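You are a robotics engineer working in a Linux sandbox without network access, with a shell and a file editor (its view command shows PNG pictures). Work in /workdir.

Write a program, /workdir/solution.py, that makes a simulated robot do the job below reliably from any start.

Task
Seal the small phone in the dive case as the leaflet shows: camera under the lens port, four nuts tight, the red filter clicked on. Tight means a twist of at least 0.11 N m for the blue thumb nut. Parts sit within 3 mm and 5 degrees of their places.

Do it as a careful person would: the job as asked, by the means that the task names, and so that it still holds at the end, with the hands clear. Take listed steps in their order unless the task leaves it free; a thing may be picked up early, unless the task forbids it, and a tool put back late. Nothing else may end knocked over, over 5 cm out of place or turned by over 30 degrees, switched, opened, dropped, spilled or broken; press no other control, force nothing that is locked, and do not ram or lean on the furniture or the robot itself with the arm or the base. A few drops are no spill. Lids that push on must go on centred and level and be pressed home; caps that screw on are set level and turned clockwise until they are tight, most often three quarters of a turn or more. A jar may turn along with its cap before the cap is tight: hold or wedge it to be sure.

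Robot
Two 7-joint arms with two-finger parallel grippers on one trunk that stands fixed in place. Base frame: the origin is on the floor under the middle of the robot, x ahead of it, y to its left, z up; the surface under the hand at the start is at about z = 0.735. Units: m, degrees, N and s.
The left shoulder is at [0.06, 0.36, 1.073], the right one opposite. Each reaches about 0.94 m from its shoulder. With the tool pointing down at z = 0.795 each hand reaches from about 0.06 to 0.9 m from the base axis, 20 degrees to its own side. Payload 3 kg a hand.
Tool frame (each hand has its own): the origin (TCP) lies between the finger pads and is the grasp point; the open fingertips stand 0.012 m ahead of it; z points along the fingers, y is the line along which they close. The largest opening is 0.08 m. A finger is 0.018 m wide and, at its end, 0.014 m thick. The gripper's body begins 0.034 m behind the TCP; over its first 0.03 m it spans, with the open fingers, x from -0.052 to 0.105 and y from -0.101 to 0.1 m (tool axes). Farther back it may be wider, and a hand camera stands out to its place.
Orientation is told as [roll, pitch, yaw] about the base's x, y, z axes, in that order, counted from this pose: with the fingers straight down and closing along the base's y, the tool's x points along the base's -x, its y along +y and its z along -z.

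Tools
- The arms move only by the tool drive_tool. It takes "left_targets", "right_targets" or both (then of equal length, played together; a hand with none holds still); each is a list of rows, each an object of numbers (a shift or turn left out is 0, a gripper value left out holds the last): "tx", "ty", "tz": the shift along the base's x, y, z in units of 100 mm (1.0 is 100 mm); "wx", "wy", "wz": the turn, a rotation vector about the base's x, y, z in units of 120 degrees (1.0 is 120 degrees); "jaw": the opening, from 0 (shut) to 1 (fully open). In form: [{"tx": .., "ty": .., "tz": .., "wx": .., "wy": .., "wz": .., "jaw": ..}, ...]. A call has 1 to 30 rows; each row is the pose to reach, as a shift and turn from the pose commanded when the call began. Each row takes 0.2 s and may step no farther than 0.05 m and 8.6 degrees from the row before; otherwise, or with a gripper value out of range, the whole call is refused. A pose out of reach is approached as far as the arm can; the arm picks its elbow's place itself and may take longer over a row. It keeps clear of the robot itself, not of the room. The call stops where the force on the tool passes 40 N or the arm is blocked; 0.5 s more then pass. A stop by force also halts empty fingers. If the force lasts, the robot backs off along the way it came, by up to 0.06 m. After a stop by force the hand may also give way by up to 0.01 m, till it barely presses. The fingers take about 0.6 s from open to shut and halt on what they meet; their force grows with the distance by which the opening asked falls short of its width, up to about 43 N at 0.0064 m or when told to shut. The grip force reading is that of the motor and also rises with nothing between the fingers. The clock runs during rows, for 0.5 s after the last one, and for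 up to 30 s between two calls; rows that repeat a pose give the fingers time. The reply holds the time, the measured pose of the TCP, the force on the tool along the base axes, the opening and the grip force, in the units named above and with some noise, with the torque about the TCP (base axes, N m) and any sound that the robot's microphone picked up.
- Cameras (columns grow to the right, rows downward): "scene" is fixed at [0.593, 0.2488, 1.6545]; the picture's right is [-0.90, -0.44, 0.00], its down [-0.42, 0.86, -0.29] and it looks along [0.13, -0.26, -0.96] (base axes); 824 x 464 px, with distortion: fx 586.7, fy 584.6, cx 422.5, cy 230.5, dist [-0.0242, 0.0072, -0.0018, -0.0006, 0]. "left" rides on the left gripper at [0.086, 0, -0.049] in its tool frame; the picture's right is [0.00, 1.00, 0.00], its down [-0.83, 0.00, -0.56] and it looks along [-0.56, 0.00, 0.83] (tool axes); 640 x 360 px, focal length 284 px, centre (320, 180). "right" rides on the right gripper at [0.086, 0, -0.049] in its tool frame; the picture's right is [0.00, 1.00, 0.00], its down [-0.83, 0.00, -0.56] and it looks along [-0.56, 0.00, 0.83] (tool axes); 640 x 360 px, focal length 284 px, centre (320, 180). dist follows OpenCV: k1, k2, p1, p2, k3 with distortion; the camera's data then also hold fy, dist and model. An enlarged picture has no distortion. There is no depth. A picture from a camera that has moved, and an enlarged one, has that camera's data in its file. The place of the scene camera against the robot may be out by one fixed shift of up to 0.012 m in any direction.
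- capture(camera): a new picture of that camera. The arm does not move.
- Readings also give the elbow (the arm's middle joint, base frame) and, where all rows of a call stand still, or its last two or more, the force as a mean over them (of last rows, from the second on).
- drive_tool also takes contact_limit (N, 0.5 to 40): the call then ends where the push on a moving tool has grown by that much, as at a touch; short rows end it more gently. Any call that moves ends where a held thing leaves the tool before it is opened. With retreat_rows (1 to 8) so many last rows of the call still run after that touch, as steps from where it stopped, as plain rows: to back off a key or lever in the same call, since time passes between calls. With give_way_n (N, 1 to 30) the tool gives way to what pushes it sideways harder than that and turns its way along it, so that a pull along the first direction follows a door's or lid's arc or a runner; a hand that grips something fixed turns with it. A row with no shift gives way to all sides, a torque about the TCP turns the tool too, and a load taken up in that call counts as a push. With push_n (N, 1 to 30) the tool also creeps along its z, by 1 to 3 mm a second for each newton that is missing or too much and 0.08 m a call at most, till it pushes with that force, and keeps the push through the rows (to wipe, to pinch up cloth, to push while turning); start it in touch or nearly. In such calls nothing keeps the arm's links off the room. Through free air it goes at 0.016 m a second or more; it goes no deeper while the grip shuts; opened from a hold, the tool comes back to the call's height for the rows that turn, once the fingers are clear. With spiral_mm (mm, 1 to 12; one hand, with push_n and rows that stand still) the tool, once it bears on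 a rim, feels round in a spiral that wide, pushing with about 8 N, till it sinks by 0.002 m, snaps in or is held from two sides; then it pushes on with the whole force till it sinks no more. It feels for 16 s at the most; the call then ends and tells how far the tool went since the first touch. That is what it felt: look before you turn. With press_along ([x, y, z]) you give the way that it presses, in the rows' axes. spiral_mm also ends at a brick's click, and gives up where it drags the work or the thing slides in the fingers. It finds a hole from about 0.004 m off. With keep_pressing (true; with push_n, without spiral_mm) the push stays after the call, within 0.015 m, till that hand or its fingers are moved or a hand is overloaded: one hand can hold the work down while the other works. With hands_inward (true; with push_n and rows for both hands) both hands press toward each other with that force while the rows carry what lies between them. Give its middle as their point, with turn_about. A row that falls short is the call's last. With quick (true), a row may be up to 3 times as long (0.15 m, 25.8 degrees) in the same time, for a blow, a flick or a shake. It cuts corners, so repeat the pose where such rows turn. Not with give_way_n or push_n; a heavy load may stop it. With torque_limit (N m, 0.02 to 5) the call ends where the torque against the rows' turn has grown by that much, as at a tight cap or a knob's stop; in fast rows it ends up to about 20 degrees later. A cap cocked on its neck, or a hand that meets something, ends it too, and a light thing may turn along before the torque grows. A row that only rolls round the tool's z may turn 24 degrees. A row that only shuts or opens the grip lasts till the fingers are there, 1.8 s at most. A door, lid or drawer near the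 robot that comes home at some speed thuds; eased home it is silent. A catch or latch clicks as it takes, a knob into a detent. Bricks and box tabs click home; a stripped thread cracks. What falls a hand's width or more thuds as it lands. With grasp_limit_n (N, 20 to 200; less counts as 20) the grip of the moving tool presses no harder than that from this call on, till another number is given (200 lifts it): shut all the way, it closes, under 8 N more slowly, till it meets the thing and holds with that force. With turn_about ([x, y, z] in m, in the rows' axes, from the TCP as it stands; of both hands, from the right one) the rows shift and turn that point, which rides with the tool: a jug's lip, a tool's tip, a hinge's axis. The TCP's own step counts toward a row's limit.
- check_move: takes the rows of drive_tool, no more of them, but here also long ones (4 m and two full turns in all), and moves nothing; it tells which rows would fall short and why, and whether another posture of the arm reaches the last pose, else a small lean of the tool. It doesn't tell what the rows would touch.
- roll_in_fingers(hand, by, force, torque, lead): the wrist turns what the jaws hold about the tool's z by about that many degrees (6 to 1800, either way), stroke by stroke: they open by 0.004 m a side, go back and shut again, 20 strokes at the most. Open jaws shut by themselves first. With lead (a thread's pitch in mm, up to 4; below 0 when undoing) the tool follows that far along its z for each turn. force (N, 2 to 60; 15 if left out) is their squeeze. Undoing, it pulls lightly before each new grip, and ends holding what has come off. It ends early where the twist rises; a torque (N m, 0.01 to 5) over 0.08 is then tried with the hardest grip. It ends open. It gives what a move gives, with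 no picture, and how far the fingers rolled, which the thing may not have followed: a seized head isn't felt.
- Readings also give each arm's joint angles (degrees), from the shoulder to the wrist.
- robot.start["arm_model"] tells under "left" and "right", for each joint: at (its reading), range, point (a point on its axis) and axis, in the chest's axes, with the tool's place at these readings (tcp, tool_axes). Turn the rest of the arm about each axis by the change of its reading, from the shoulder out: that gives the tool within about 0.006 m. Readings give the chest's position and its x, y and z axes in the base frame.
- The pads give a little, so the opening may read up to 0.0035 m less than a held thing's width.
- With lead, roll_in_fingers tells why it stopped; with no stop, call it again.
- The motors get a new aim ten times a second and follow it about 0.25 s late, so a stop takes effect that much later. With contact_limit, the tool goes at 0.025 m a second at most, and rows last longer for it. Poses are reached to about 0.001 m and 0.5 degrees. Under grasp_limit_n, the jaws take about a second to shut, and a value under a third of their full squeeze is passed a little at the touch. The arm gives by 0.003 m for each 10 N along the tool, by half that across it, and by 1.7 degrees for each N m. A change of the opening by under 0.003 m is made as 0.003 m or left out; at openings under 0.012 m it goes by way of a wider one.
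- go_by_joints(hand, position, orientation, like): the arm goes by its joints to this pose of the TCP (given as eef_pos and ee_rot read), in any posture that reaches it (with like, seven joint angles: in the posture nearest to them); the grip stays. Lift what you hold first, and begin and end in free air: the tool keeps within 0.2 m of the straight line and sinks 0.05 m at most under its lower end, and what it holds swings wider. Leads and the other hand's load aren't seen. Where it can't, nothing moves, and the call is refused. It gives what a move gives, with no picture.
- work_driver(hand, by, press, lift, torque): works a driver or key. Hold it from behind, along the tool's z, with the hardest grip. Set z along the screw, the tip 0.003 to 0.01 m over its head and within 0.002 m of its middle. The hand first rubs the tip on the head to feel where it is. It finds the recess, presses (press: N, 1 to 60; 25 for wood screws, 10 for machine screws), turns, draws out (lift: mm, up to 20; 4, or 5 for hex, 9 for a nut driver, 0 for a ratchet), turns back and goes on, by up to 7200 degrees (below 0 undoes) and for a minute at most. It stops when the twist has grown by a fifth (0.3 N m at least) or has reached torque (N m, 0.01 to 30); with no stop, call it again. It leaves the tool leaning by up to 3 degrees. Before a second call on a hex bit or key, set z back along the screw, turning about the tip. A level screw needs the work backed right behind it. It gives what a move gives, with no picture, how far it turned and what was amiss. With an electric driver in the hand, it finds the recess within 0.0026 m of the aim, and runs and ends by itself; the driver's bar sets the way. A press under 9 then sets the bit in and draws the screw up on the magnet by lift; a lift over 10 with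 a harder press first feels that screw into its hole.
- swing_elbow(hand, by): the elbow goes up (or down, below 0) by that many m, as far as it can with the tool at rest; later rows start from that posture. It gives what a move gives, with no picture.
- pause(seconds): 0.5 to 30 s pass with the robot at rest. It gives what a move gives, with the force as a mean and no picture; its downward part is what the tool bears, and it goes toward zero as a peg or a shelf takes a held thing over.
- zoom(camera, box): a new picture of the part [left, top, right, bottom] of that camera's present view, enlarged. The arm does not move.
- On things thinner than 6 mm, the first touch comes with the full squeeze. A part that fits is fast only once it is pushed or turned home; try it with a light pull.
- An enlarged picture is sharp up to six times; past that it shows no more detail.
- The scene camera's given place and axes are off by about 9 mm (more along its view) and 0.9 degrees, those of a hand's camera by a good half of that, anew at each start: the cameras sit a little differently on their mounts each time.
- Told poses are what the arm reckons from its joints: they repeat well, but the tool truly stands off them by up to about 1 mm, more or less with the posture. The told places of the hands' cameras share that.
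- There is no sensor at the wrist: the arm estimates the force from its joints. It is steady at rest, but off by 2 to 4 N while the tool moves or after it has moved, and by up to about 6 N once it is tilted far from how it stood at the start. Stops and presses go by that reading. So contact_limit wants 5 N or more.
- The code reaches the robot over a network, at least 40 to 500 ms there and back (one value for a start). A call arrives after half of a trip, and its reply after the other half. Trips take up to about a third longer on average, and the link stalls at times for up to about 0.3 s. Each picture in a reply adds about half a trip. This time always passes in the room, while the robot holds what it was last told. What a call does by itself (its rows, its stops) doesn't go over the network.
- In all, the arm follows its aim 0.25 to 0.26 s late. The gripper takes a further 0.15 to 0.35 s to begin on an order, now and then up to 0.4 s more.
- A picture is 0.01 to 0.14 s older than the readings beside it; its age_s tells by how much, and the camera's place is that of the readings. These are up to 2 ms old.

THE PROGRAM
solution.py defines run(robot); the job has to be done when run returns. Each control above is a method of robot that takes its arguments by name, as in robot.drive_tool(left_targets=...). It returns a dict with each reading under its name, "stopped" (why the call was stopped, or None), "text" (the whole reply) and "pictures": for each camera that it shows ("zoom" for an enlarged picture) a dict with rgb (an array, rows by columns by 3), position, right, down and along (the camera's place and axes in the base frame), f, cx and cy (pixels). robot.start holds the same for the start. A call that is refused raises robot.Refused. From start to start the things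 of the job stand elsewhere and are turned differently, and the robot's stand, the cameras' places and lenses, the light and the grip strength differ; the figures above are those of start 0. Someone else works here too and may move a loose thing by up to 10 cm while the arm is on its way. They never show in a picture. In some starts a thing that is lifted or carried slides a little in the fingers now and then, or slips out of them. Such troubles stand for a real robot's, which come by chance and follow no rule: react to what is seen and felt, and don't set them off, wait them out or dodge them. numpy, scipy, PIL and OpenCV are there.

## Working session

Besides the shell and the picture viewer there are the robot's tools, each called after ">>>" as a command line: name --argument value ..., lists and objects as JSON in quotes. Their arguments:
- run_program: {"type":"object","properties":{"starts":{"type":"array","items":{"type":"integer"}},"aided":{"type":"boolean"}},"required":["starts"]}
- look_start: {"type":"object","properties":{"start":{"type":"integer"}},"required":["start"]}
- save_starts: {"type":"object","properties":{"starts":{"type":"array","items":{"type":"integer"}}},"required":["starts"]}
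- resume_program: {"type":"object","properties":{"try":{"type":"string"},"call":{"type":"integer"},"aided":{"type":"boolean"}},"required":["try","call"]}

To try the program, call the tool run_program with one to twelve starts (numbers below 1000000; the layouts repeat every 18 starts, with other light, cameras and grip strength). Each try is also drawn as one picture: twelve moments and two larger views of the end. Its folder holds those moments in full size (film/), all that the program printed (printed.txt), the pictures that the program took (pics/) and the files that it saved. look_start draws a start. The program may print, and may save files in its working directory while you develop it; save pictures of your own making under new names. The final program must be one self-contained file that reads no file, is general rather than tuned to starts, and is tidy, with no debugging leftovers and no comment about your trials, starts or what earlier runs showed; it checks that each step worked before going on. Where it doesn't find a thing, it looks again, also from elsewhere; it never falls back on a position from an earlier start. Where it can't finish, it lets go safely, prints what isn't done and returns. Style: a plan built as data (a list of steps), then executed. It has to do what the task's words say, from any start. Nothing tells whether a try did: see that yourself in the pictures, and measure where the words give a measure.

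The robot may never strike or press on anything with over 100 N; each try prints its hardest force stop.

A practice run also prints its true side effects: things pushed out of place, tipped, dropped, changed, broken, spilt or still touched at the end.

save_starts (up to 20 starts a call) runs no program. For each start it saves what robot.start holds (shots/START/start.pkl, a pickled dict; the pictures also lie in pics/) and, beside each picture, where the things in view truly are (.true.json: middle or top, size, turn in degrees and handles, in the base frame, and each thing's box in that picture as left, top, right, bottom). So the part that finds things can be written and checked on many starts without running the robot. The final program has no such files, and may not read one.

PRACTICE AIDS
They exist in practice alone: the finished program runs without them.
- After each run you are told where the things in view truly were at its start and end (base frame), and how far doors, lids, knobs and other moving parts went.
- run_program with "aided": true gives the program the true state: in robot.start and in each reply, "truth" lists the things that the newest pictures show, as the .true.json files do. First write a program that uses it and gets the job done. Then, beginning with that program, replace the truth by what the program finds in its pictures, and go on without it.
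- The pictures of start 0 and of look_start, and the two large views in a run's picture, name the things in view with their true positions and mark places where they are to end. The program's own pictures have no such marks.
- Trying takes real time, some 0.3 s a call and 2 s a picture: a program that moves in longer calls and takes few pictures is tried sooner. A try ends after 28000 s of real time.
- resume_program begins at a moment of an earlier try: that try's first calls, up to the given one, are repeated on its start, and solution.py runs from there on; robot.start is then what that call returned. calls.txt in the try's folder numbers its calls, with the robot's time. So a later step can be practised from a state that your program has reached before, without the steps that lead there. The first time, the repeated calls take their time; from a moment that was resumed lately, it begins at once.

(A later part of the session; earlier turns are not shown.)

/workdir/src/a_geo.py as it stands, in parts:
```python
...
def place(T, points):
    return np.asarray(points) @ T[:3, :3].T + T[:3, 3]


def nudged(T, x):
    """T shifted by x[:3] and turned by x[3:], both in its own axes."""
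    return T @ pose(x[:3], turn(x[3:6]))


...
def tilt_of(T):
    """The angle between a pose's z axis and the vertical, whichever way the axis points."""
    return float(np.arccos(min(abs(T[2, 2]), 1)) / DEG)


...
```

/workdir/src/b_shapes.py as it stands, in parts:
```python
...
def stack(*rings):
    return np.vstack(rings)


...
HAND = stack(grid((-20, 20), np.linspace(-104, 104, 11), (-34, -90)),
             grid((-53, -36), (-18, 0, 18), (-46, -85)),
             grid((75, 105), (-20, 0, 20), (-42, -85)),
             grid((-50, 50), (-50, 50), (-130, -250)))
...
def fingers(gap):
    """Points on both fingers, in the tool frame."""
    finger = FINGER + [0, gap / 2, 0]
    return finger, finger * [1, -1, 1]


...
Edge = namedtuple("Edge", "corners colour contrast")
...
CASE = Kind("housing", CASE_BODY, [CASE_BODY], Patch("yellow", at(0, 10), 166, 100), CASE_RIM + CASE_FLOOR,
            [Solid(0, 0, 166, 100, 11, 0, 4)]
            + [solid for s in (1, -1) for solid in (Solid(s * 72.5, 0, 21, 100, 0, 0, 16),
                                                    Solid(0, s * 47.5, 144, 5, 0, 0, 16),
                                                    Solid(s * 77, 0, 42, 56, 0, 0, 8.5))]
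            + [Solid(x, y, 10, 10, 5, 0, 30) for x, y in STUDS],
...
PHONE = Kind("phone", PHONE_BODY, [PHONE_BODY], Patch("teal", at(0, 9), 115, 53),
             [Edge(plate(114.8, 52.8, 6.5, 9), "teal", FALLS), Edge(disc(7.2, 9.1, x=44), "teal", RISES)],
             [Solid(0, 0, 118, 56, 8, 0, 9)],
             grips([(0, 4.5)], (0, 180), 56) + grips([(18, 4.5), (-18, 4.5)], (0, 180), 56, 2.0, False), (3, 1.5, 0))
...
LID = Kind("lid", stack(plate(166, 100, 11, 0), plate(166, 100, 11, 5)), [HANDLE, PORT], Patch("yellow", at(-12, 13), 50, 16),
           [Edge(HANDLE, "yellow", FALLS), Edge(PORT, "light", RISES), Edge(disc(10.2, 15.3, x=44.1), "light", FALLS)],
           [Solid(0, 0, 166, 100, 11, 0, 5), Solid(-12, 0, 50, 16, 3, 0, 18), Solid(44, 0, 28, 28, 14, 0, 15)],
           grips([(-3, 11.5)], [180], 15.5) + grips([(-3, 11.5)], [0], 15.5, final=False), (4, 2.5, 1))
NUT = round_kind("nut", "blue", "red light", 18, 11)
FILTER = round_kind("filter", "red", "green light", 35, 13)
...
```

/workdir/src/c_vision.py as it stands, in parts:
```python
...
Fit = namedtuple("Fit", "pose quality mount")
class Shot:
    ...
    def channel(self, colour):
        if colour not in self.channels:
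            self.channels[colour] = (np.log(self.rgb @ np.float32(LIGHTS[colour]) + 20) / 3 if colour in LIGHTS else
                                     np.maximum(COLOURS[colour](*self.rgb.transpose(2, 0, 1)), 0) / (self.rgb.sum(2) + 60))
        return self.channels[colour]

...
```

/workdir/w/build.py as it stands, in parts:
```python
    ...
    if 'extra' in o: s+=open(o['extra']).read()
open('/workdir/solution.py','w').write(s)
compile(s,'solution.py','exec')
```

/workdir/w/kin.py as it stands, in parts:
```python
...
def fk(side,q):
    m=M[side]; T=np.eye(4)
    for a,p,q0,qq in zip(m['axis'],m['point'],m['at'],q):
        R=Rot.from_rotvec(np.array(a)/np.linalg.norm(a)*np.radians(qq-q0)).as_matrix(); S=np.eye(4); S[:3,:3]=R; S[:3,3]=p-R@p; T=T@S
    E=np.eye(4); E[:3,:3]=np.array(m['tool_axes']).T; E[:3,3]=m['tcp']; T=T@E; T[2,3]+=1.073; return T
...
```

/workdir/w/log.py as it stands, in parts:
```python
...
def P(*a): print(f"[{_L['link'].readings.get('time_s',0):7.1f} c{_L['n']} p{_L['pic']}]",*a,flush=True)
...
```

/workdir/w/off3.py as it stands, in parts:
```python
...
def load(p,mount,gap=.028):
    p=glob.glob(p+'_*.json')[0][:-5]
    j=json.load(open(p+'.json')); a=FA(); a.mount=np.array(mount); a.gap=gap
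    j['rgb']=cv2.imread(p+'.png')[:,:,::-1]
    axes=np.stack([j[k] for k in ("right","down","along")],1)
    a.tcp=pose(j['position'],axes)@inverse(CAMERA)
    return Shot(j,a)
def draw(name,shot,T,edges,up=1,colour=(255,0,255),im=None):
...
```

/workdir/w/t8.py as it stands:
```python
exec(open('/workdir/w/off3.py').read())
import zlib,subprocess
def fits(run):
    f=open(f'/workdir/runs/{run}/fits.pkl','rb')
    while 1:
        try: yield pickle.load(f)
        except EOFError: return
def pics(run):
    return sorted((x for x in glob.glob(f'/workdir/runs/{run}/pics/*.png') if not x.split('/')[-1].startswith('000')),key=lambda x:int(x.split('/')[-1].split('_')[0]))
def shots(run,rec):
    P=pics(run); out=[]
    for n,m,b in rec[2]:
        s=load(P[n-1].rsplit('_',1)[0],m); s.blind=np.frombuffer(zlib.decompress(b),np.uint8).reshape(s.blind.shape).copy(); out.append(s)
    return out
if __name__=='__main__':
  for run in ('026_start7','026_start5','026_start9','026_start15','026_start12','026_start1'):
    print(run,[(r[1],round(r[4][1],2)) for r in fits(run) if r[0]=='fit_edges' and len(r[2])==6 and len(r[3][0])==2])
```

```bash
cd /workdir; sed -n '620,640p' runs/029_start17/calls.txt | cut -c1-330; cat w/kin.py; cat w/x3.py; ls runs/029_start17/film
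```

```text
620 1246.8 s check_move
621 1247.1 s check_move
622 1248.6 s drive_tool
623 1252.1 s go_by_joints
624 1253.7 s drive_tool
625 1253.9 s zoom
626 1255.5 s drive_tool
627 1258.5 s drive_tool
628 1260.0 s drive_tool
629 1261.7 s drive_tool
630 1262.5 s check_move
631 1264.2 s drive_tool
632 1267.0 s go_by_joints
633 1268.5 s drive_tool
634 1272.5 s drive_tool
635 1274.0 s drive_tool
636 1276.0 s drive_tool
637 1276.2 s check_move
638 1277.7 s drive_tool
639 1280.5 s go_by_joints
640 1280.8 s zoom
import pickle,numpy as np
from scipy.spatial.transform import Rotation as Rot
from scipy.optimize import least_squares
M=pickle.load(open('/workdir/shots/0/start.pkl','rb'))['arm_model']
def fk(side,q):
    m=M[side]; T=np.eye(4)
    for a,p,q0,qq in zip(m['axis'],m['point'],m['at'],q):
        R=Rot.from_rotvec(np.array(a)/np.linalg.norm(a)*np.radians(qq-q0)).as_matrix(); S=np.eye(4); S[:3,:3]=R; S[:3,3]=p-R@p; T=T@S
    E=np.eye(4); E[:3,:3]=np.array(m['tool_axes']).T; E[:3,3]=m['tcp']; T=T@E; T[2,3]+=1.073; return T
def tool(p,yaw):
    T=np.eye(4); T[:3,:3]=Rot.from_euler('z',yaw,degrees=True).as_matrix()@np.diag([-1.,1,-1]); T[:3,3]=p; return T
def ik(side,T,like):
    like=np.array(like,float); lo,hi=np.array(M[side]['range']).T
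    def r(q):
        F=fk(side,q); return np.r_[(F[:3,3]-T[:3,3])*1e3,Rot.from_matrix(F[:3,:3]@T[:3,:3].T).as_rotvec()*300,(q-like)*.01]
    return least_squares(r,np.clip(like,lo+1,hi-1),bounds=(lo,hi)).x
def canon(side,p,yaw):
    s=1 if side=='left' else -1; az=np.degrees(np.arctan2(p[1]-.36*s,p[0]-.06))
    return ik(side,tool(p,yaw),[-s*az,20,0,120,0,80,s*(yaw-az)])
if __name__=='__main__':
    np.set_printoptions(suppress=True,precision=1,linewidth=200)
    for a,b in (((.42,.36,1.0),(.8,.1,.83)),((.45,0,.83),(.8,.2,.83)),((.45,.05,.83),(.6,.4,.83)),((.4,.3,.83),(.8,.3,.83)),((.42,.36,1.0),(.45,-.07,.83))):
        qa,qb=canon('left',a,0),canon('left',b,-90)
        P=np.array([fk('left',qa+(qb-qa)*t)[:3,3] for t in np.linspace(0,1,9)]); L=np.array(a)+np.outer(np.linspace(0,1,9),np.subtract(b,a))
        print(qa,qb,'\n  dz',(P-L)[:,2]*1e3,'dxy',np.linalg.norm((P-L)[:,:2],axis=1)*1e3)
    for q in ([-13.9,11.7,56.8,130,-10,70,0],[97,25,-42,120,20,80,0],[-80,9.4,98.9,130,0,70,0],[83.9,52.9,-54.8,80,30,110,0]):
        T=fk('left',q); az=np.degrees(np.arctan2(T[1,3]-.36,T[0,3]-.06)); yaw=np.degrees(np.arctan2(-T[1,0],-T[0,0]))
        qb=ik('left',T,[-az,q[1],0,q[3],0,q[5],yaw-az]); P=np.array([fk('left',np.array(q)+(qb-q)*t)[:3,3] for t in np.linspace(0,1,9)])
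        print(q,qb,'\n  dz',(P-T[:3,3])[:,2]*1e3,'dxy',np.linalg.norm((P-T[:3,3])[:,:2],axis=1)*1e3)
def run(robot):
    _L.update(n=0,pic=0,t0=time.time())
    robot.start.setdefault("arm_model",{s:{"point":[[0.06,0.36*k,0]]} for s,k in (("left",1),("right",-1))})
    job=Job(robot); a=job.arms[1]; _L['link']=a.link
    def rep(t):
        a.link.call('pause',seconds=1.5); P(t,show(a.tcp),'F',a.reading('ft_force'),'M',a.reading('moment'),'gap',a.gap,a.reading('grip_force'))
    rep('start')
    a.move(shifted(a.aim,UP*.04),step=.004); rep('up')
    a.look()
    for k in range(16):
        try: a.move(shifted(a.aim,[-.01,0,0]),step=.002)
        except Setback as e: P(e)
        rep(k)
        if a.gap<.005: break
00_0s.png
01_47s.png
02_120s.png
03_190s.png
04_299s.png
05_616s.png
06_835s.png
07_1177s.png
08_1492s.png
09_1844s.png
10_2541s.png
11_2784s.png
```

```bash
cd /workdir; python - <<'E'
exec(open('w/kin.py').read().split("if __name__")[0])
T=fk('left',[89.6,55.2,-50.9,113.6,-34.1,23.5,-62.7]); print(T.round(4))
print(Rot.from_matrix(T[:3,:3]@np.diag([-1.,1,-1])).as_euler('xyz',degrees=True))
o=Rot.from_matrix(T[:3,:3]@np.diag([-1.,1,-1])).as_euler('xyz',degrees=True).round(2).tolist()
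open('solution.py','w').write(f'''
def rep(robot,t):
    r=robot.capture(camera="scene")
    print(t,[(x["name"],x["centre"],x["tilt"]) for x in r["truth"] if "filter" in x["name"] or "nut" in x["name"]] if isinstance(r["truth"],list) else r["truth"])
def run(robot):
    s=robot.start
    print(s["left_eef_pos"],s["left_ee_rot"],s["left_joint angles"])
    rep(robot,"before")
    r=robot.go_by_joints(hand="left",position=[0.585,0.0018,0.8091],orientation={o},like=[89.6,55.2,-50.9,113.6,-34.1,23.5,-62.7])
    print(r["text"])
    rep(robot,"after")
''')
E
```

```text
[[ 0.5273  0.4989  0.6878  0.5855]
 [ 0.2998 -0.8666  0.3988  0.0017]
 [ 0.7951 -0.0041 -0.6065  0.8088]
 [ 0.      0.      0.      1.    ]]
[  -0.38662817   52.66195011 -150.37845423]
```

>>> resume_program --try "029_start17" --call 631 --aided true

```text
start 17: the program ran to its end; ended at 1268 s after 3 calls; force stops 0; side effects: dive nut2 is still touched; picture: runs/030_start17/film.png
truly, at the start (base frame, m): dive housing middle [0.52, 0.012, 0.756], turned 86.0 degrees; small teal phone middle [0.694, -0.018, 0.745], turned 9.0 degrees; clear housing lid middle [0.618, -0.22, 0.75], turned 17.0 degrees; blue thumb nut middle [0.617, 0.221, 0.746], turned 28.0 degrees; blue thumb nut middle [0.512, 0.216, 0.746], turned -88.0 degrees; blue thumb nut middle [0.775, 0.269, 0.744], turned -48.0 degrees; blue thumb nut middle [0.768, 0.184, 0.746], turned -118.0 degrees; red lens filter middle [0.699, 0.182, 0.747], turned 130.0 degrees; dive case board middle [0.64, 0.005, 0.738], turned -90.0 degrees
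truly, at the end (base frame, m): dive housing middle [0.425, 0.008, 0.75], turned 176.0 degrees; small teal phone middle [0.425, 0.001, 0.743], turned 177.0 degrees; clear housing lid middle [0.425, 0.0, 0.76], turned 176.0 degrees; blue thumb nut middle [0.391, 0.076, 0.761], turned -35.0 degrees; blue thumb nut middle [0.458, -0.075, 0.761], turned -123.0 degrees; blue thumb nut middle [0.592, 0.005, 0.797], turned -86.0 degrees; blue thumb nut middle [0.467, 0.071, 0.761], turned 122.0 degrees; red lens filter middle [0.705, 0.178, 0.747], turned 107.0 degrees; dive case board middle [0.64, 0.005, 0.738], turned -90.0 degrees; dive case leaflet middle [0.929, 0.048, 0.868], turned -96.0 degrees
[0.7711, 0.2736, 0.8131] [12.9, 24.2, -129.4] [20.6, 44.5, -15.3, 103.1, -20.4, 11.0, -101.1]
before [('blue thumb nut', [0.391, 0.076, 0.761], 0), ('blue thumb nut', [0.458, -0.075, 0.761], 0), ('blue thumb nut', [0.773, 0.271, 0.8], 35), ('blue thumb nut', [0.467, 0.071, 0.761], 0), ('red lens filter', [0.699, 0.182, 0.747], 0)]
time_s: 1267.4
left_eef_pos: [0.5856, 0.0011, 0.8088]
left_ee_rot: [-0.4, 52.5, -150.2]
left_ft_force: [-2.9, 2.3, -0.8]
left_moment: [-0.17, 0.02, -0.2]
left_finger_gap: 0.0157
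left_grip_force: 35.6
left_joint angles: [89.2, 55.0, -50.5, 113.3, -34.1, 23.9, -62.8]
left_elbow: [0.1281, 0.072, 1.2111]
right_eef_pos: [0.4204, -0.3595, 1.0]
right_ee_rot: [-0.1, 0.1, -0.1]
right_ft_force: [1.6, -1.2, 1.6]
right_moment: [0.12, 0.22, -0.17]
right_finger_gap: 0.015
right_grip_force: 0.0
right_joint angles: [-0.5, -27.7, 0.7, 157.8, 0.2, 50.1, 0.0]
right_elbow: [-0.0141, -0.358, 1.3911]
chest position: [-0.0002, -0.0001, 1.0731]
chest axes: [[1.0, -0.0001, 0.0001], [0.0001, 1.0, 0.0], [-0.0001, 0.0, 1.0]]
after [('blue thumb nut', [0.391, 0.076, 0.761], 0), ('blue thumb nut', [0.592, 0.005, 0.797], 15), ('blue thumb nut', [0.467, 0.071, 0.761], 0), ('red lens filter', [0.705, 0.178, 0.747], 0)]
```

```bash
cd /workdir; cat w/off3.py; python - <<'E'
exec(open('w/kin.py').read().split("if __name__")[0])
fk_=fk
exec(open('src/a_geo.py').read()+open('src/b_shapes.py').read())
np.set_printoptions(suppress=True,precision=1,linewidth=200)
qa=np.array([20.6,44.5,-15.3,103.1,-20.4,11.0,-101.1]); qb=np.array([89.6,55.2,-50.9,113.6,-34.1,23.5,-62.7])
pts=stack(HAND,*fingers(.016))
for t in np.linspace(0,1,11):
    T=fk_('left',qa+(qb-qa)*t); P=place(T,pts); i=P[:,2].argmin()
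    print(round(t,1),T[:3,3]*1e3,round(tilt_of(T)),'lowest',P[i]*1e3,pts[i]*1e3)
import pickle
M=pickle.load(open('shots/0/start.pkl','rb'))['arm_model']; print(M['left'])
E
```

```text
import glob,json,pickle,sys
exec(''.join(open(f).read() for f in sorted(glob.glob('/workdir/src/*.py'))))
np.set_printoptions(suppress=True,linewidth=200)
def show(T): return f'{(T[:3,3]*1e3).round(2)} yaw {yaw_of(T):.1f} tilt {tilt_of(T):.1f}'
class FA: pass
def load(p,mount,gap=.028):
    p=glob.glob(p+'_*.json')[0][:-5]
    j=json.load(open(p+'.json')); a=FA(); a.mount=np.array(mount); a.gap=gap
    j['rgb']=cv2.imread(p+'.png')[:,:,::-1]
    axes=np.stack([j[k] for k in ("right","down","along")],1)
    a.tcp=pose(j['position'],axes)@inverse(CAMERA)
    return Shot(j,a)
def draw(name,shot,T,edges,up=1,colour=(255,0,255),im=None):
    if im is None:
        im=np.ascontiguousarray(shot.rgb[:,:,::-1].astype(np.uint8)); im[shot.blind>0]//=2
        im=cv2.resize(im,None,fx=up,fy=up,interpolation=cv2.INTER_CUBIC)
    for e in edges:
        P,_=outline(shot,T,e.corners,shot.eye)
        for q in np.clip((shot.project(place(T,P))+.5)*up-.5,-1000,3000): cv2.circle(im,tuple(np.round(q*8).astype(int).tolist()),8,colour,-1,cv2.LINE_AA,3)
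    if name: cv2.imwrite('/workdir/w/'+name+'.png',im)
    return im
0.0 [771.  273.2 812.7] 27 lowest [755.6 284.  793.9] [ -9. -22.  12.]
0.1 [752.5 237.7 797.4] 27 lowest [736.9 249.8 779.4] [ -9. -22.  12.]
0.2 [733.2 205.3 785.3] 28 lowest [717.7 218.7 768.2] [ -9. -22.  12.]
0.3 [713.7 175.7 776.5] 29 lowest [698.6 190.3 760.1] [ -9. -22.  12.]
0.4 [694.5 148.3 771. ] 32 lowest [679.8 164.1 755.4] [ -9. -22.  12.]
0.5 [675.7 122.6 769. ] 34 lowest [661.8 139.5 753.9] [ -9. -22.  12.]
0.6 [657.4  98.1 770.3] 38 lowest [670.5  80.6 755. ] [-9. 22. 12.]
0.7 [639.6  74.1 775.1] 41 lowest [652.8  57.  759.5] [-9. 22. 12.]
0.8 [621.9  50.3 783.1] 45 lowest [635.5  33.4 767.6] [-9. 22. 12.]
0.9 [604.   26.2 794.4] 49 lowest [618.    9.4 779.3] [-9. 22. 12.]
1.0 [585.5   1.7 808.8] 53 lowest [599.9 -15.2 794.2] [-9. 22. 12.]
{'at': [4.45, -4.33, 5.18, 127.06, 0.47, 57.22, 9.4], 'range': [[-164.0, 164.0], [-99.0, 99.0], [-164.0, 164.0], [6.0, 174.0], [-164.0, 164.0], [-33.0, 179.0], [-209.0, 119.0]], 'point': [[0.06, 0.36, 0.0], [0.06, 0.36, 0.0], [0.0362, 0.3619, 0.3151], [0.1173, 0.3481, 0.3213], [0.4799, 0.2876, 0.183], [0.4799, 0.2876, 0.183], [0.5668, 0.2733, 0.076]], 'axis': [[0.0, 0.0, -1.0], [0.0776, 0.997, 0.0], [0.0753, -0.0059, -0.9971], [0.1671, 0.9859, 0.0068], [-0.8299, 0.1369, 0.5409], [0.1626, 0.9867, -0.0001], [-0.0006, 0.0002, 1.0]], 'slides': [False, False, False, False, False, False, False], 'tcp': [0.5668, 0.2732, -0.024], 'tool_axes': [[-1.0, -0.0006, -0.0006], [-0.0006, 1.0, -0.0002], [0.0006, -0.0002, -1.0]]}
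```

```bash
cd /workdir; for d in runs/029_*; do echo "#### $d"; grep -E "fit housing.*\] \[|board q" $d/printed.txt | cut -c1-200 | head -8; done
```

```text
#### runs/029_start1
[   26.6 c20 p8]   board q 0.83
[   44.2 c38 p14]   fit housing q 0.97 [756.  -44.6 739.8] yaw 0.9 tilt 0.1 | d [ 0.9  0.3 -1.2] [-3.62 -0.47  1.61 -0.22  0.06 -0.35]
[   65.4 c57 p20]   fit housing q 0.95 [755.9 -45.4 741.2] yaw 1.0 tilt 0.1 | d [-0.1 -0.8  1.4] [ 7.94 -0.46 -4.54 -0.1  -0.32 -0.4 ]
[   87.3 c74 p28]   board q 0.94
[  161.4 c129 p41]   fit housing q 0.84 [469.2  10.3 735.4] yaw -90.0 tilt 0.3 | d [-0.1 -0.1  0.2] [ 7.67 -0.88 -5.04 -0.29 -0.29  0.03]
[  184.1 c148 p47]   fit housing q 0.89 [469.1  11.3 733.6] yaw -90.2 tilt 0.1 | d [-0.1  1.  -1.7] [-2.18  0.01  1.59 -0.05 -0.36 -0.04]
[  684.5 c356 p101]   board q 0.92
[  956.8 c451 p128]   board q 0.94
#### runs/029_start10
[   22.6 c20 p8]   board q 0.43
[   39.7 c39 p14]   fit housing q 0.95 [675.4  15.4 741.8] yaw -18.1 tilt 0.2 | d [-0.1 -0.2  0.8] [-0.37 -1.23 10.92 -0.84 -0.01  0.37]
[   57.9 c58 p20]   fit housing q 0.93 [676.1  16.9 739.6] yaw -18.1 tilt 0.2 | d [ 0.7  1.5 -2.2] [ 0.75  2.06  7.59  0.4  -0.03 -0.74]
[   78.5 c76 p28]   board q 0.96
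[  140.0 c131 p41]   fit housing q 0.89 [429.7   4.2 735.6] yaw -89.6 tilt 0.2 | d [0.1 0.3 0. ] [-1.45 -1.59 10.83 -0.88  0.34  0.18]
[  158.7 c150 p47]   fit housing q 0.87 [430.3   5.2 734.3] yaw -90.2 tilt 0.3 | d [ 0.6  1.  -1.3] [ 1.61  1.95  6.61  0.25 -0.29 -0.59]
[  998.7 c483 p129]   board q 0.92
#### runs/029_start14
[   20.8 c20 p8]   board q 0.46
[   38.6 c39 p14]   fit housing q 0.86 [513.2  13.8 741.1] yaw -60.7 tilt 0.2 | d [-2.5  2.3  0.1] [ 6.36 -8.71  0.34  0.3  -0.02 -0.11]
[   58.1 c58 p20]   fit housing q 0.90 [514.3  13.8 740. ] yaw -60.8 tilt 0.4 | d [ 1.1 -0.  -1.1] [ 2.61  5.35  5.61 -0.56 -0.29 -0.43]
[   81.9 c76 p28]   board q 0.85
[  152.1 c132 p41]   fit housing q 0.96 [429.  -19.3 734.9] yaw -89.8 tilt 0.1 | d [ 0.  -0.2  0.8] [ 2.08  6.25  4.87 -0.41 -0.1  -0.55]
[  171.5 c151 p47]   fit housing q 0.86 [428.1 -19.4 735. ] yaw -89.4 tilt 0.2 | d [-0.9 -0.1  0.2] [ 5.98 -8.63  0.27  0.34  0.16 -0.54]
[ 1500.7 c640 p146]   board q 0.95
#### runs/029_start17
[   23.7 c20 p8]   board q 0.35
[   46.5 c39 p16]   board q 0.44
[   69.7 c57 p24]   board q 0.33
[   89.7 c76 p30]   fit housing q 0.97 [512.7  12.5 740.7] yaw 176.0 tilt 0.2 | d [-3.1  5.  -0.3] [ 1.24 -3.7  10.38  0.02 -0.05  0.26]
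[  112.9 c95 p36]   fit housing q 0.74 [513.1  12.1 742.8] yaw 174.3 tilt 0.8 | d [ 0.4 -0.3  2.1] [ 3.66 -5.18 -9.2  -1.48 -1.59  1.17]
[  136.3 c113 p44]   board q 0.49
[  210.7 c168 p57]   fit housing q 0.89 [428.9   4.7 734.8] yaw -89.8 tilt 0.1 | d [0.3 0.1 0. ] [ 0.91 -4.23 10.23 -0.14  0.06  0.2 ]
[  232.2 c187 p63]   fit housing q 0.76 [428.8   4.1 735.4] yaw -91.4 tilt 0.4 | d [-0.1 -0.5  0.5] [ 2.27 -0.42 -7.96 -0.01 -1.24  1.1 ]
#### runs/029_start4
[   25.4 c20 p8]   board q 0.56
[   44.5 c38 p14]   fit housing q 0.96 [622.1 -87.6 740.3] yaw -169.5 tilt 0.2 | d [ 2.6  3.  -0.7] [ 7.76  3.44 -6.76 -0.05 -0.1  -0.17]
[   66.3 c57 p20]   fit housing q 0.94 [621.4 -86.6 741. ] yaw -169.8 tilt 0.1 | d [-0.8  1.1  0.7] [-6.31  2.04 -5.47 -0.12  0.29 -0.06]
[   90.0 c74 p28]   board q 0.90
[  166.4 c129 p41]   fit housing q 0.88 [428.1   0.4 735.2] yaw -90.0 tilt 0.2 | d [ 0.1 -0.1  0.4] [-6.24  1.78 -5.86 -0.24  0.31 -0.32]
[  190.0 c148 p47]   fit housing q 0.88 [428.9  -0.8 734.3] yaw -89.9 tilt 0.2 | d [ 0.7 -1.2 -0.8] [ 8.03  3.75 -7.05  0.03 -0.18 -0.24]
[  318.1 c234 p68]   board q 0.98
[  397.3 c290 p82]   board q 0.96
#### runs/029_start6
[   25.8 c20 p8]   board q 0.40
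[   48.9 c39 p16]   board q 0.45
[   73.4 c57 p24]   board q 0.47
[   92.7 c75 p30]   fit housing q 0.93 [548.3  -9.  739.6] yaw -159.7 tilt 0.2 | d [ 0.2  3.7 -1.4] [-4.59  1.09 -6.4  -0.35  0.76 -0.48]
[  116.3 c94 p36]   fit housing q 0.87 [548.6  -8.1 741.2] yaw -160.2 tilt 0.1 | d [0.3 0.9 1.6] [-1.18 -2.96  7.73  0.02  0.04 -0.11]
[  140.4 c111 p44]   board q 0.92
[  218.7 c166 p57]   fit housing q 0.64 [409.4  12.8 735.5] yaw -90.5 tilt 0.2 | d [ 0.2 -0.   0.9] [-1.67 -2.39  6.97  0.08  0.21 -0.22]
[  241.7 c185 p63]   fit housing q 0.89 [409.2  11.7 733.5] yaw -89.9 tilt 0.1 | d [-0.2 -1.  -2. ] [-4.8   0.64 -6.49 -0.46  0.83 -0.74]
#### runs/029_start7
[   21.9 c20 p8]   board q 0.81
[   36.7 c38 p14]   fit housing q 0.95 [657.7 -10.1 740.6] yaw -2.7 tilt 0.2 | d [ 3.1  1.6 -0.4] [ 0.94  1.28 -1.9  -0.08 -0.4   0.2 ]
[   55.8 c57 p20]   fit housing q 0.95 [656.6 -10.3 740.7] yaw -1.9 tilt 0.3 | d [-1.1 -0.2  0.1] [ 1.77  1.17  5.17 -0.22  0.25 -0.46]
[   75.9 c74 p28]   board q 0.91
[  141.5 c129 p41]   fit housing q 0.87 [411.2   1.  735.1] yaw -90.0 tilt 0.1 | d [-0.   0.1  0.4] [ 2.33  1.34  4.64 -0.27 -0.01  0.23]
[  160.4 c148 p47]   fit housing q 0.84 [412.3   1.4 734.4] yaw -89.6 tilt 0.2 | d [ 1.1  0.4 -0.7] [ 0.62  0.84 -2.05 -0.22 -0.28 -0.18]
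[  789.9 c405 p116]   board q 0.96
#### runs/029_start8
[   25.7 c20 p8]   board q 0.68
[   43.9 c38 p14]   fit housing q 0.86 [720.8 -21.9 739.7] yaw 5.1 tilt 0.2 | d [ 2.1 -1.3 -1.3] [ 1.63  1.11 -3.71 -0.37 -0.19  0.21]
[   66.1 c57 p20]   fit housing q 0.92 [722.6 -21.5 740.5] yaw 5.6 tilt 0.4 | d [1.8 0.4 0.8] [-1.95  5.12  5.86  0.34 -0.49  0.02]
[   90.2 c74 p28]   board q 0.84
[  167.2 c129 p41]   fit housing q 0.85 [449.5  -0.9 733.8] yaw -89.3 tilt 0.1 | d [-0.  -0.  -0.2] [ 0.94  1.61 -3.83 -0.14  0.08 -0.45]
[  189.6 c148 p47]   fit housing q 0.85 [451.2  -0.3 734.1] yaw -89.6 tilt 0.0 | d [1.6 0.6 0.3] [-2.35  3.89  6.18  0.1  -0.43  0.07]
[  337.0 c248 p70]   board q 0.93
[  399.8 c293 p83]   board q 0.94
```

```bash
cd /workdir; cat > w/t9.py <<'E'
exec(open('/workdir/w/t8.py').read().split("if __name__")[0])
KINDS={k.name:k for k in (CASE,PHONE,LID,NUT,FILTER)}
def tile(ims,n,w,name='v'):
    h=max(int(x.shape[0]*w/x.shape[1]) for x in ims); b=[]
    for x in ims:
        y=cv2.resize(x,(w,int(x.shape[0]*w/x.shape[1])),interpolation=cv2.INTER_AREA); z=np.zeros((h,w,3),np.uint8); z[:y.shape[0]]=y; b.append(z)
    while len(b)%n: b.append(np.zeros_like(b[0]))
    cv2.imwrite(f'/workdir/w/{name}.png',np.vstack([np.hstack(b[i:i+n]) for i in range(0,len(b),n)]))
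def rec(run,c,name=None):
    return [r for r in fits(run) if r[1]==c and (name is None or r[0]==name)]
def view(run,r,fit=None):
    sh=shots(run,r); fit=Fit(*(fit or r[4]))
    edges=KINDS[r[3][0]].edges if r[0]=='find_part' else [Edge(*e) for e in r[3][0]]
    ims=[]
    for s in sh:
        s.eye=nudged(s.told,fit.mount); ims.append(draw(None,s,fit.pose,edges))
    return ims
E
python - <<'E'
exec(open('w/t9.py').read())
r=rec('029_start17',187)[0]
ims=view('029_start17',r); print(ims[0].shape); tile(ims,2,800)
E
```

```text
(360, 640, 3)
```

View /workdir/w/v.png

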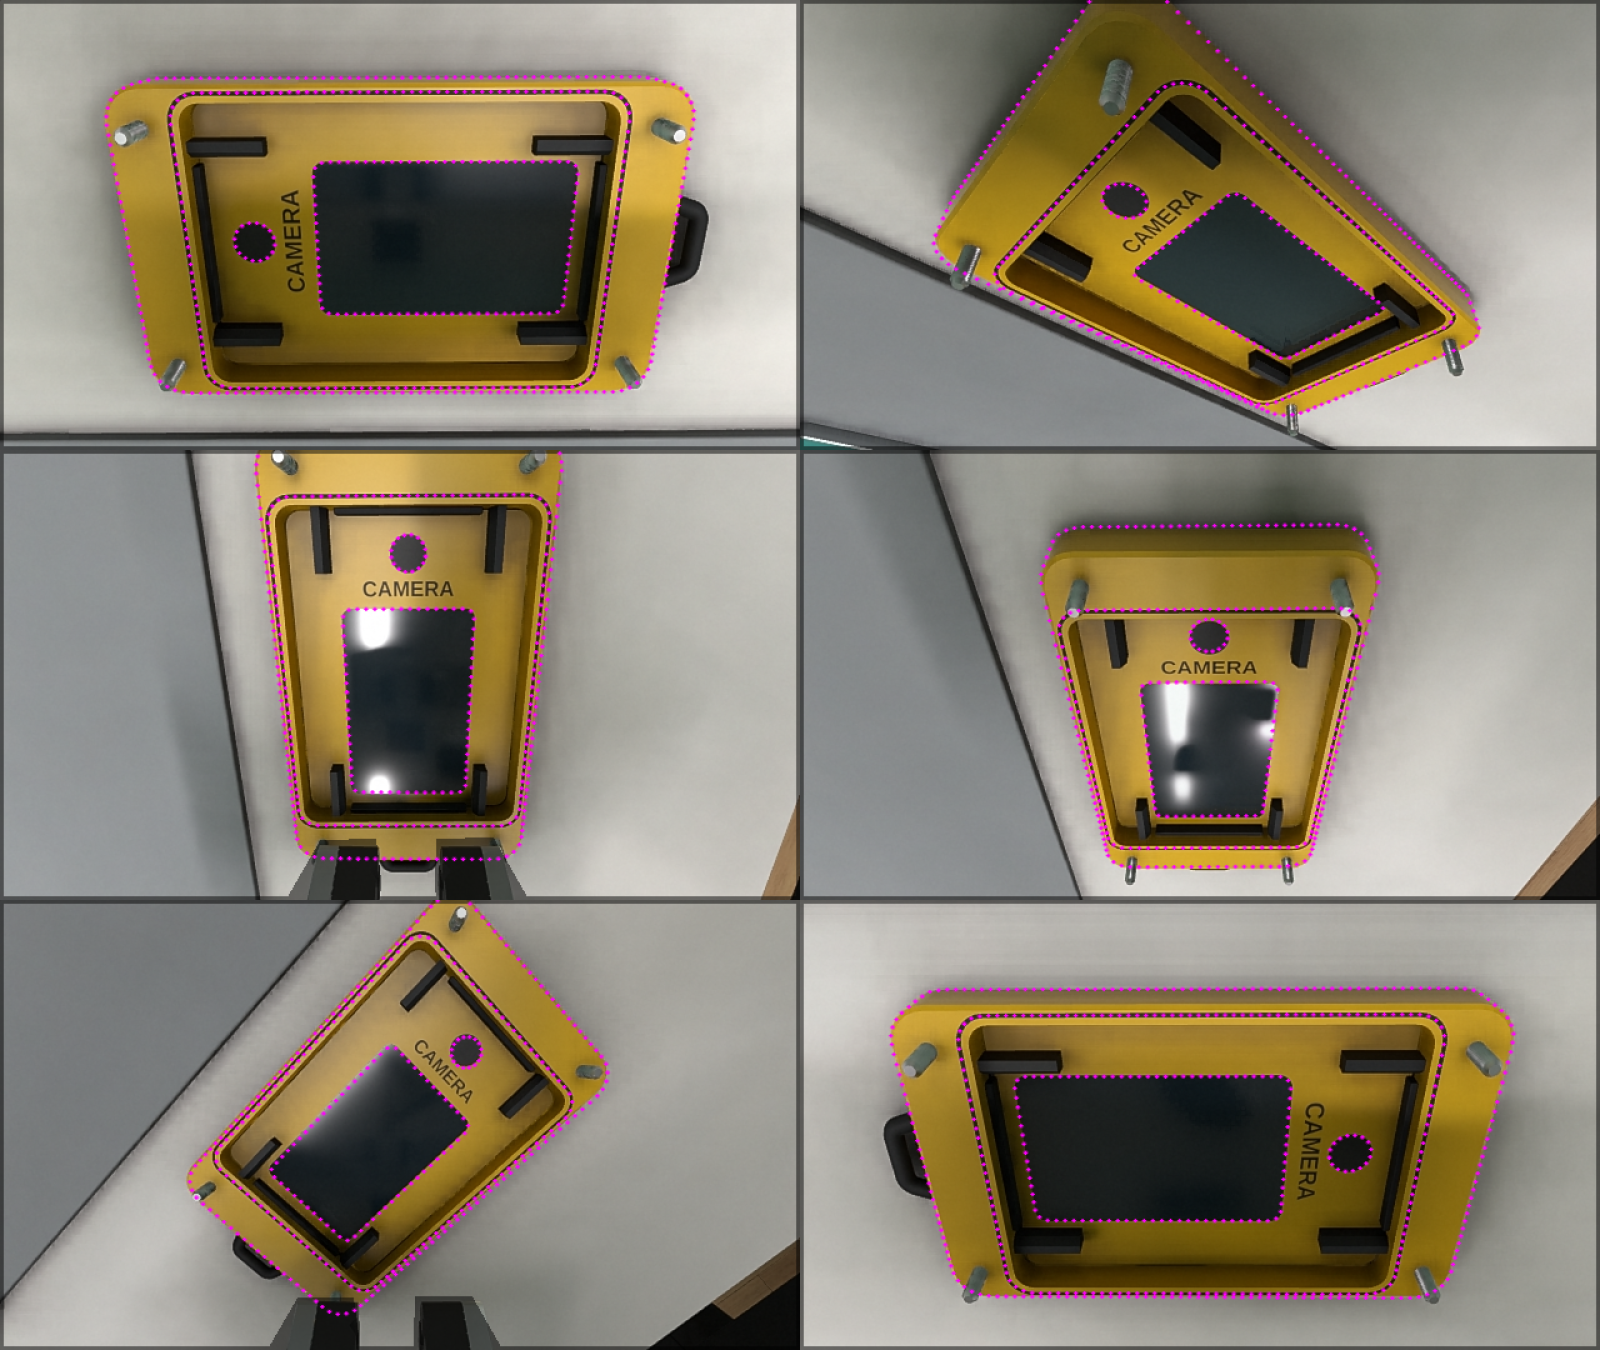

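```bash
cd /workdir; for s in 1 6 7 8; do grep -B4 -A5 "housing is not seen" runs/029_start$s/printed.txt | cut -c1-170; echo; done; grep -B6 -A1 "met something" runs/029_start1/printed.txt | cut -c1-170; grep -h "fit housing" runs/029_*/printed.txt | awk '{for(i=1;i<=NF;i++) if($i=="q") print $(i+1)}' | sort -n | awk '{a[int($1*10)]++} END{for(k=0;k<=10;k++) print k/10,a[k]+0}'
```

```text
[  595.1 c327 p92]   fit housing q 0.94 [468.7   7.3 735.5] yaw -93.7 tilt 0.2 | d [-0.3 -0.1  0.1] 
[  601.0 c330 p92]    feel left 14.0 short 0.0 F [0.  1.5 0.5] gap 0.0281
[  648.5 c331 p92]    roll_in_fingers ['fingers rolled: 760.0', 'strokes: 6']
[  656.4 c335 p93]   fit housing q 0.13 [468.1   6.3 735.4] yaw -93.7 tilt 0.3 | d [-0.6 -1.  -0.2] 
Setback at 'screw nut 2 down': the housing is not seen where it should be
[  684.5 c356 p101]   board q 0.92
[  684.5 c356 p101]   board [741.3 -46.1 734.2] yaw 0.5 tilt 0.0 | housing [467.  22.]; phone [467.  21.]; lid [468.  22.]; nut [496. -56.]; nut [438.  99.]; nut [804. 21
[  695.2 c363 p103]   fit housing q 0.95 [466.8  24.1 735.5] yaw -98.1 tilt 0.1 | d [-0.2  2.3 -4.8] 
[  698.6 c366 p104]   fit housing q 0.94 [466.4  24.2 735.9] yaw -98.2 tilt 0.2 | d [-0.5  0.1  0.4] 
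[  704.6 c369 p104]    feel left 14.0 short 0.0 F [0.8 0.6 0.6] gap 0.0281
--
[  972.0 c461 p131]   fit housing q 0.94 [468.8  43.1 735.7] yaw -94.2 tilt 0.3 | d [-0.9 -0.   0.2] 
[  976.8 c463 p131]    feel left 14.0 short 0.0 F [-0.8  1.4  1.1] gap 0.0281
[ 1018.3 c464 p131]    roll_in_fingers ['fingers rolled: 760.0', 'strokes: 5']
[ 1025.3 c467 p132]   fit housing q 0.15 [472.   44.9 737.1] yaw -96.5 tilt 0.2 | d [3.2 1.9 1.5] 
Setback at 'screw nut 3 down': the housing is not seen where it should be
[ 1050.8 c487 p140]   board q 0.95
[ 1050.8 c487 p140]   board [741.5 -46.3 734.2] yaw 0.5 tilt 0.0 | housing [479.  66.]; phone [480.  65.]; lid [480.  66.]; nut [518.  -7.]; nut [441. 139.]; nut [517. 13
[ 1060.7 c494 p142]   fit housing q 0.78 [479.7  67.8 735.6] yaw -89.2 tilt 0.4 | d [ 0.5  2.  -4.7] 
[ 1064.3 c497 p143]   fit housing q 0.86 [479.1  67.5 735.4] yaw -89.3 tilt 0.3 | d [-0.6 -0.3 -0.2] 
[ 1069.2 c499 p143]    feel left 14.0 short 0.0 F [-0.8  0.8  0. ] gap 0.0281

[  993.5 c497 p140]   fit housing q 0.94 [407.3  10.  735.8] yaw -95.0 tilt 0.0 | d [-0.3  0.2 -0.1] 
[  998.6 c499 p140]    feel left 14.0 short 0.0 F [ 1.9 -1.   0.7] gap 0.0278
[ 1039.4 c500 p140]    roll_in_fingers ['fingers rolled: 760.0', 'strokes: 5']
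[ 1046.4 c503 p141]   fit housing q 0.00 [407.3  10.  735.8] yaw -95.0 tilt 0.0 | d [0. 0. 0.] 
Setback at 'screw nut 3 down': the housing is not seen where it should be
[ 1073.5 c524 p149]   board q 0.97
[ 1073.5 c524 p149]   board [620.7 -12.4 734.2] yaw 1.0 tilt 0.0 | housing [420.  39.]; phone [420.  38.]; lid [420.  40.]; nut [457. -35.]; nut [383. 112.]; nut [459. 11
[ 1085.3 c531 p151]   fit housing q 0.92 [421.1  39.6 735.6] yaw -90.7 tilt 0.2 | d [ 1.2  0.7 -4.6] 
[ 1089.0 c534 p152]   fit housing q 0.95 [420.7  39.7 736.1] yaw -90.9 tilt 0.0 | d [-0.4  0.1  0.5] 
[ 1094.1 c536 p152]    feel left 14.0 short 0.0 F [ 1.9 -1.9  0.7] gap 0.0285

[  716.0 c378 p107]   fit housing q 0.88 [408.2   0.7 735.1] yaw -91.7 tilt 0.1 | d [ 0.1 -0.2 -0. ] 
[  720.3 c380 p107]    feel left 14.0 short 0.0 F [-0.3 -1.2  1.7] gap 0.0281
[  761.0 c381 p107]    roll_in_fingers ['fingers rolled: 760.0', 'strokes: 5']
[  767.5 c384 p108]   fit housing q 0.00 [408.2   0.7 735.1] yaw -91.7 tilt 0.1 | d [0. 0. 0.] 
Setback at 'screw nut 3 down': the housing is not seen where it should be
[  789.9 c405 p116]   board q 0.96
[  789.9 c405 p116]   board [640.9  -9.3 734.6] yaw -2.6 tilt 0.0 | housing [421.  32.]; phone [421.  31.]; lid [422.  33.]; nut [460. -41.]; nut [382. 104.]; nut [458. 1
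[  800.9 c412 p118]   fit housing q 0.97 [422.3  31.6 734.7] yaw -89.3 tilt 0.1 | d [ 0.8 -0.4 -5.9] 
[  804.0 c415 p119]   fit housing q 0.90 [422.4  31.1 734.6] yaw -89.5 tilt 0.1 | d [ 0.1 -0.5 -0.1] 
[  808.3 c417 p119]    feel left 14.0 short 0.0 F [-0.1 -1.2  2.1] gap 0.0281

[  811.3 c488 p137]   fit housing q 0.94 [450.7  -8.9 734.4] yaw -94.8 tilt 0.1 | d [-0.1 -0.2  0.3] 
[  816.4 c490 p137]    feel left 14.0 short 0.0 F [1.3 0.2 1. ] gap 0.0281
[  858.0 c491 p137]    roll_in_fingers ['fingers rolled: 760.0', 'strokes: 5']
[  864.9 c494 p138]   fit housing q 0.15 [450.8  -8.5 734.6] yaw -94.6 tilt 0.1 | d [0.2 0.4 0.2] 
Setback at 'screw nut 2 down': the housing is not seen where it should be
[  892.3 c514 p146]   board q 0.96
[  892.3 c514 p146]   board [667.4 -67.1 734. ] yaw 6.2 tilt 0.0 | housing [448.   9.]; phone [449.   9.]; lid [449.   9.]; nut [476. -68.]; nut [420.  87.]; nut [706.  7
[  903.1 c521 p148]   fit housing q 0.95 [449.6   8.7 734.2] yaw -98.8 tilt 0.3 | d [ 1.2 -0.6 -5.8] 
[  906.7 c524 p149]   fit housing q 0.96 [449.6   8.7 734.3] yaw -98.9 tilt 0.1 | d [-0.  -0.   0.1] 
[  911.6 c526 p149]    feel left 14.0 short 0.0 F [2.2 0.6 2.3] gap 0.0281

[  867.7 c419 p118] == 12 screw nut 3 down  (real 403 s, table 734.3)
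[  870.1 c421 p119]   fit housing q 0.94 [464.2  28.6 735.3] yaw -99.5 tilt 0.1 | d [ 0.  0. -0.] 
[  876.1 c424 p119]    feel left 14.0 short 0.0 F [-0.9  1.5  0.5] gap 0.0281
[  916.7 c425 p119]    roll_in_fingers ['fingers rolled: 760.0', 'strokes: 5']
[  923.6 c428 p120]   fit housing q 0.50 [467.7  26.9 735.9] yaw -94.4 tilt 0.0 | d [ 3.6 -1.8  0.7] 
[  927.9 c430 p120]    feel left 14.0 short 8.8 F [-1.6  1.4  1.1] gap 0.0274
Setback at 'screw nut 3 down': the fingers met something on the way to a nut
[  956.8 c451 p128]   board q 0.94
0 2
0.1 3
0.2 0
0.3 0
0.4 0
0.5 3
0.6 3
0.7 26
0.8 100
0.9 254
1 4
```

```bash
cd /workdir; cat > solution.py <<'E'
def rep(robot,t,r):
    print(t,r["left_eef_pos"],r["left_ee_rot"],r["left_joint angles"],r["left_ft_force"],r["left_finger_gap"])
    r=robot.capture(camera="left")
    print("   ",[(x["name"],x["centre"],x["yaw"]) for x in r["truth"] if "housing" in x["name"] or "nut" in x["name"]])
def run(robot):
    rep(robot,"before",robot.start)
    r=robot.roll_in_fingers(hand="left",by=760.0,force=10,torque=0.08,lead=0.8)
    print(r["text"])
    rep(robot,"after",r)
E
```

```text
(no output)
```

>>> resume_program --try "029_start7" --call 380 --aided true

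```text
start 7: the program ran to its end; ended at 761 s after 3 calls; force stops 0; side effects: none; picture: runs/031_start7/film.png
truly, at the start (base frame, m): dive housing middle [0.65, -0.011, 0.756], turned -93.0 degrees; small teal phone middle [0.681, 0.141, 0.745], turned 91.0 degrees; clear housing lid middle [0.686, -0.207, 0.75], turned 147.0 degrees; blue thumb nut middle [0.533, 0.072, 0.746], turned 127.0 degrees; blue thumb nut middle [0.512, 0.031, 0.746], turned 70.0 degrees; blue thumb nut middle [0.526, 0.232, 0.746], turned 157.0 degrees; blue thumb nut middle [0.784, 0.01, 0.744], turned -109.0 degrees; red lens filter middle [0.524, 0.163, 0.747], turned 35.0 degrees; dive case board middle [0.642, -0.01, 0.738], turned -93.0 degrees; dive case leaflet middle [0.941, -0.022, 0.868], turned -82.0 degrees
truly, at the end (base frame, m): dive housing middle [0.408, 0.008, 0.75], turned 179.0 degrees; small teal phone middle [0.408, 0.0, 0.743], turned 178.0 degrees; clear housing lid middle [0.408, 0.001, 0.76], turned 179.0 degrees; blue thumb nut middle [0.371, 0.074, 0.761], turned -149.0 degrees; blue thumb nut middle [0.444, -0.073, 0.761], turned 58.0 degrees; blue thumb nut middle [0.447, 0.073, 0.765], turned 90.0 degrees; blue thumb nut middle [0.784, 0.01, 0.744], turned -109.0 degrees; red lens filter middle [0.524, 0.163, 0.747], turned 35.0 degrees; dive case board middle [0.642, -0.01, 0.738], turned -93.0 degrees
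before [0.4482, 0.072, 0.7752] [0.0, -0.1, -11.7] [56.4, 25.9, -16.2, 138.1, 22.7, 18.2, 8.5] [-0.3, -1.2, 1.7] 0.0281
    [('dive housing', [0.409, 0.008, 0.75], 178.0), ('clear housing lid', [0.409, 0.001, 0.76], 178.0), ('blue thumb nut', [0.373, 0.074, 0.761], -149.0), ('blue thumb nut', [0.445, -0.074, 0.761], 57.0), ('blue thumb nut', [0.449, 0.072, 0.766], 128.0), ('blue thumb nut', [0.784, 0.01, 0.744], -109.0)]
time_s: 761.1
left_eef_pos: [0.4466, 0.0737, 0.774]
left_ee_rot: [-0.3, 0.2, 127.9]
left_ft_force: [1.3, -1.7, 1.2]
left_mean force: [0.79, -1.12, 0.88]
left_moment: [0.3, 0.12, -0.01]
left_finger_gap: 0.0281
left_grip_force: 0.0
left_joint angles: [-8.8, 33.1, 38.4, 135.5, -51.1, 26.1, -159.4]
left_elbow: [0.2922, 0.344, 1.3021]
right_eef_pos: [0.4204, -0.36, 1.0002]
right_ee_rot: [0.0, 0.0, 0.1]
right_ft_force: [-0.4, 1.6, -1.7]
right_mean force: [-0.67, 1.18, -1.77]
right_moment: [-0.11, -0.03, 0.12]
right_finger_gap: 0.0283
right_grip_force: 0.0
right_joint angles: [-0.8, -27.9, 0.9, 157.9, 0.6, 50.0, -0.6]
right_elbow: [-0.0151, -0.3579, 1.391]
chest position: [-0.0002, -0.0, 1.0731]
chest axes: [[1.0, 0.0, 0.0], [0.0, 1.0, 0.0], [0.0, 0.0, 1.0]]
fingers rolled: 760.0
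strokes: 5
after [0.4466, 0.0737, 0.774] [-0.3, 0.2, 127.9] [-8.8, 33.1, 38.4, 135.5, -51.1, 26.1, -159.4] [1.3, -1.7, 1.2] 0.0281
    [('dive housing', [0.408, 0.008, 0.75], 179.0), ('clear housing lid', [0.408, 0.001, 0.76], 179.0), ('blue thumb nut', [0.371, 0.074, 0.761], -149.0), ('blue thumb nut', [0.444, -0.073, 0.761], 58.0), ('blue thumb nut', [0.447, 0.073, 0.765], 90.0), ('blue thumb nut', [0.784, 0.01, 0.744], -109.0)]
```

```bash
cd /workdir; python - <<'E'
exec(open('w/t9.py').read())
ims=[]
for run,c in (('029_start1',749),('029_start10',685),('029_start6',744),('029_start4',710)):
    r=rec(run,c)[0]; ims+=view(run,r)
    sh=shots(run,r)
    ims.append(cv2.cvtColor(cv2.normalize(sh[0].channel('green light'),None,0,255,cv2.NORM_MINMAX).astype(np.uint8),cv2.COLOR_GRAY2BGR))
    ims.append(cv2.cvtColor(cv2.normalize(sh[0].channel('red'),None,0,255,cv2.NORM_MINMAX).astype(np.uint8),cv2.COLOR_GRAY2BGR))
ims=[x[40:320,150:490] for x in ims]
tile(ims,4,380)
E
```

```text
(no output)
```

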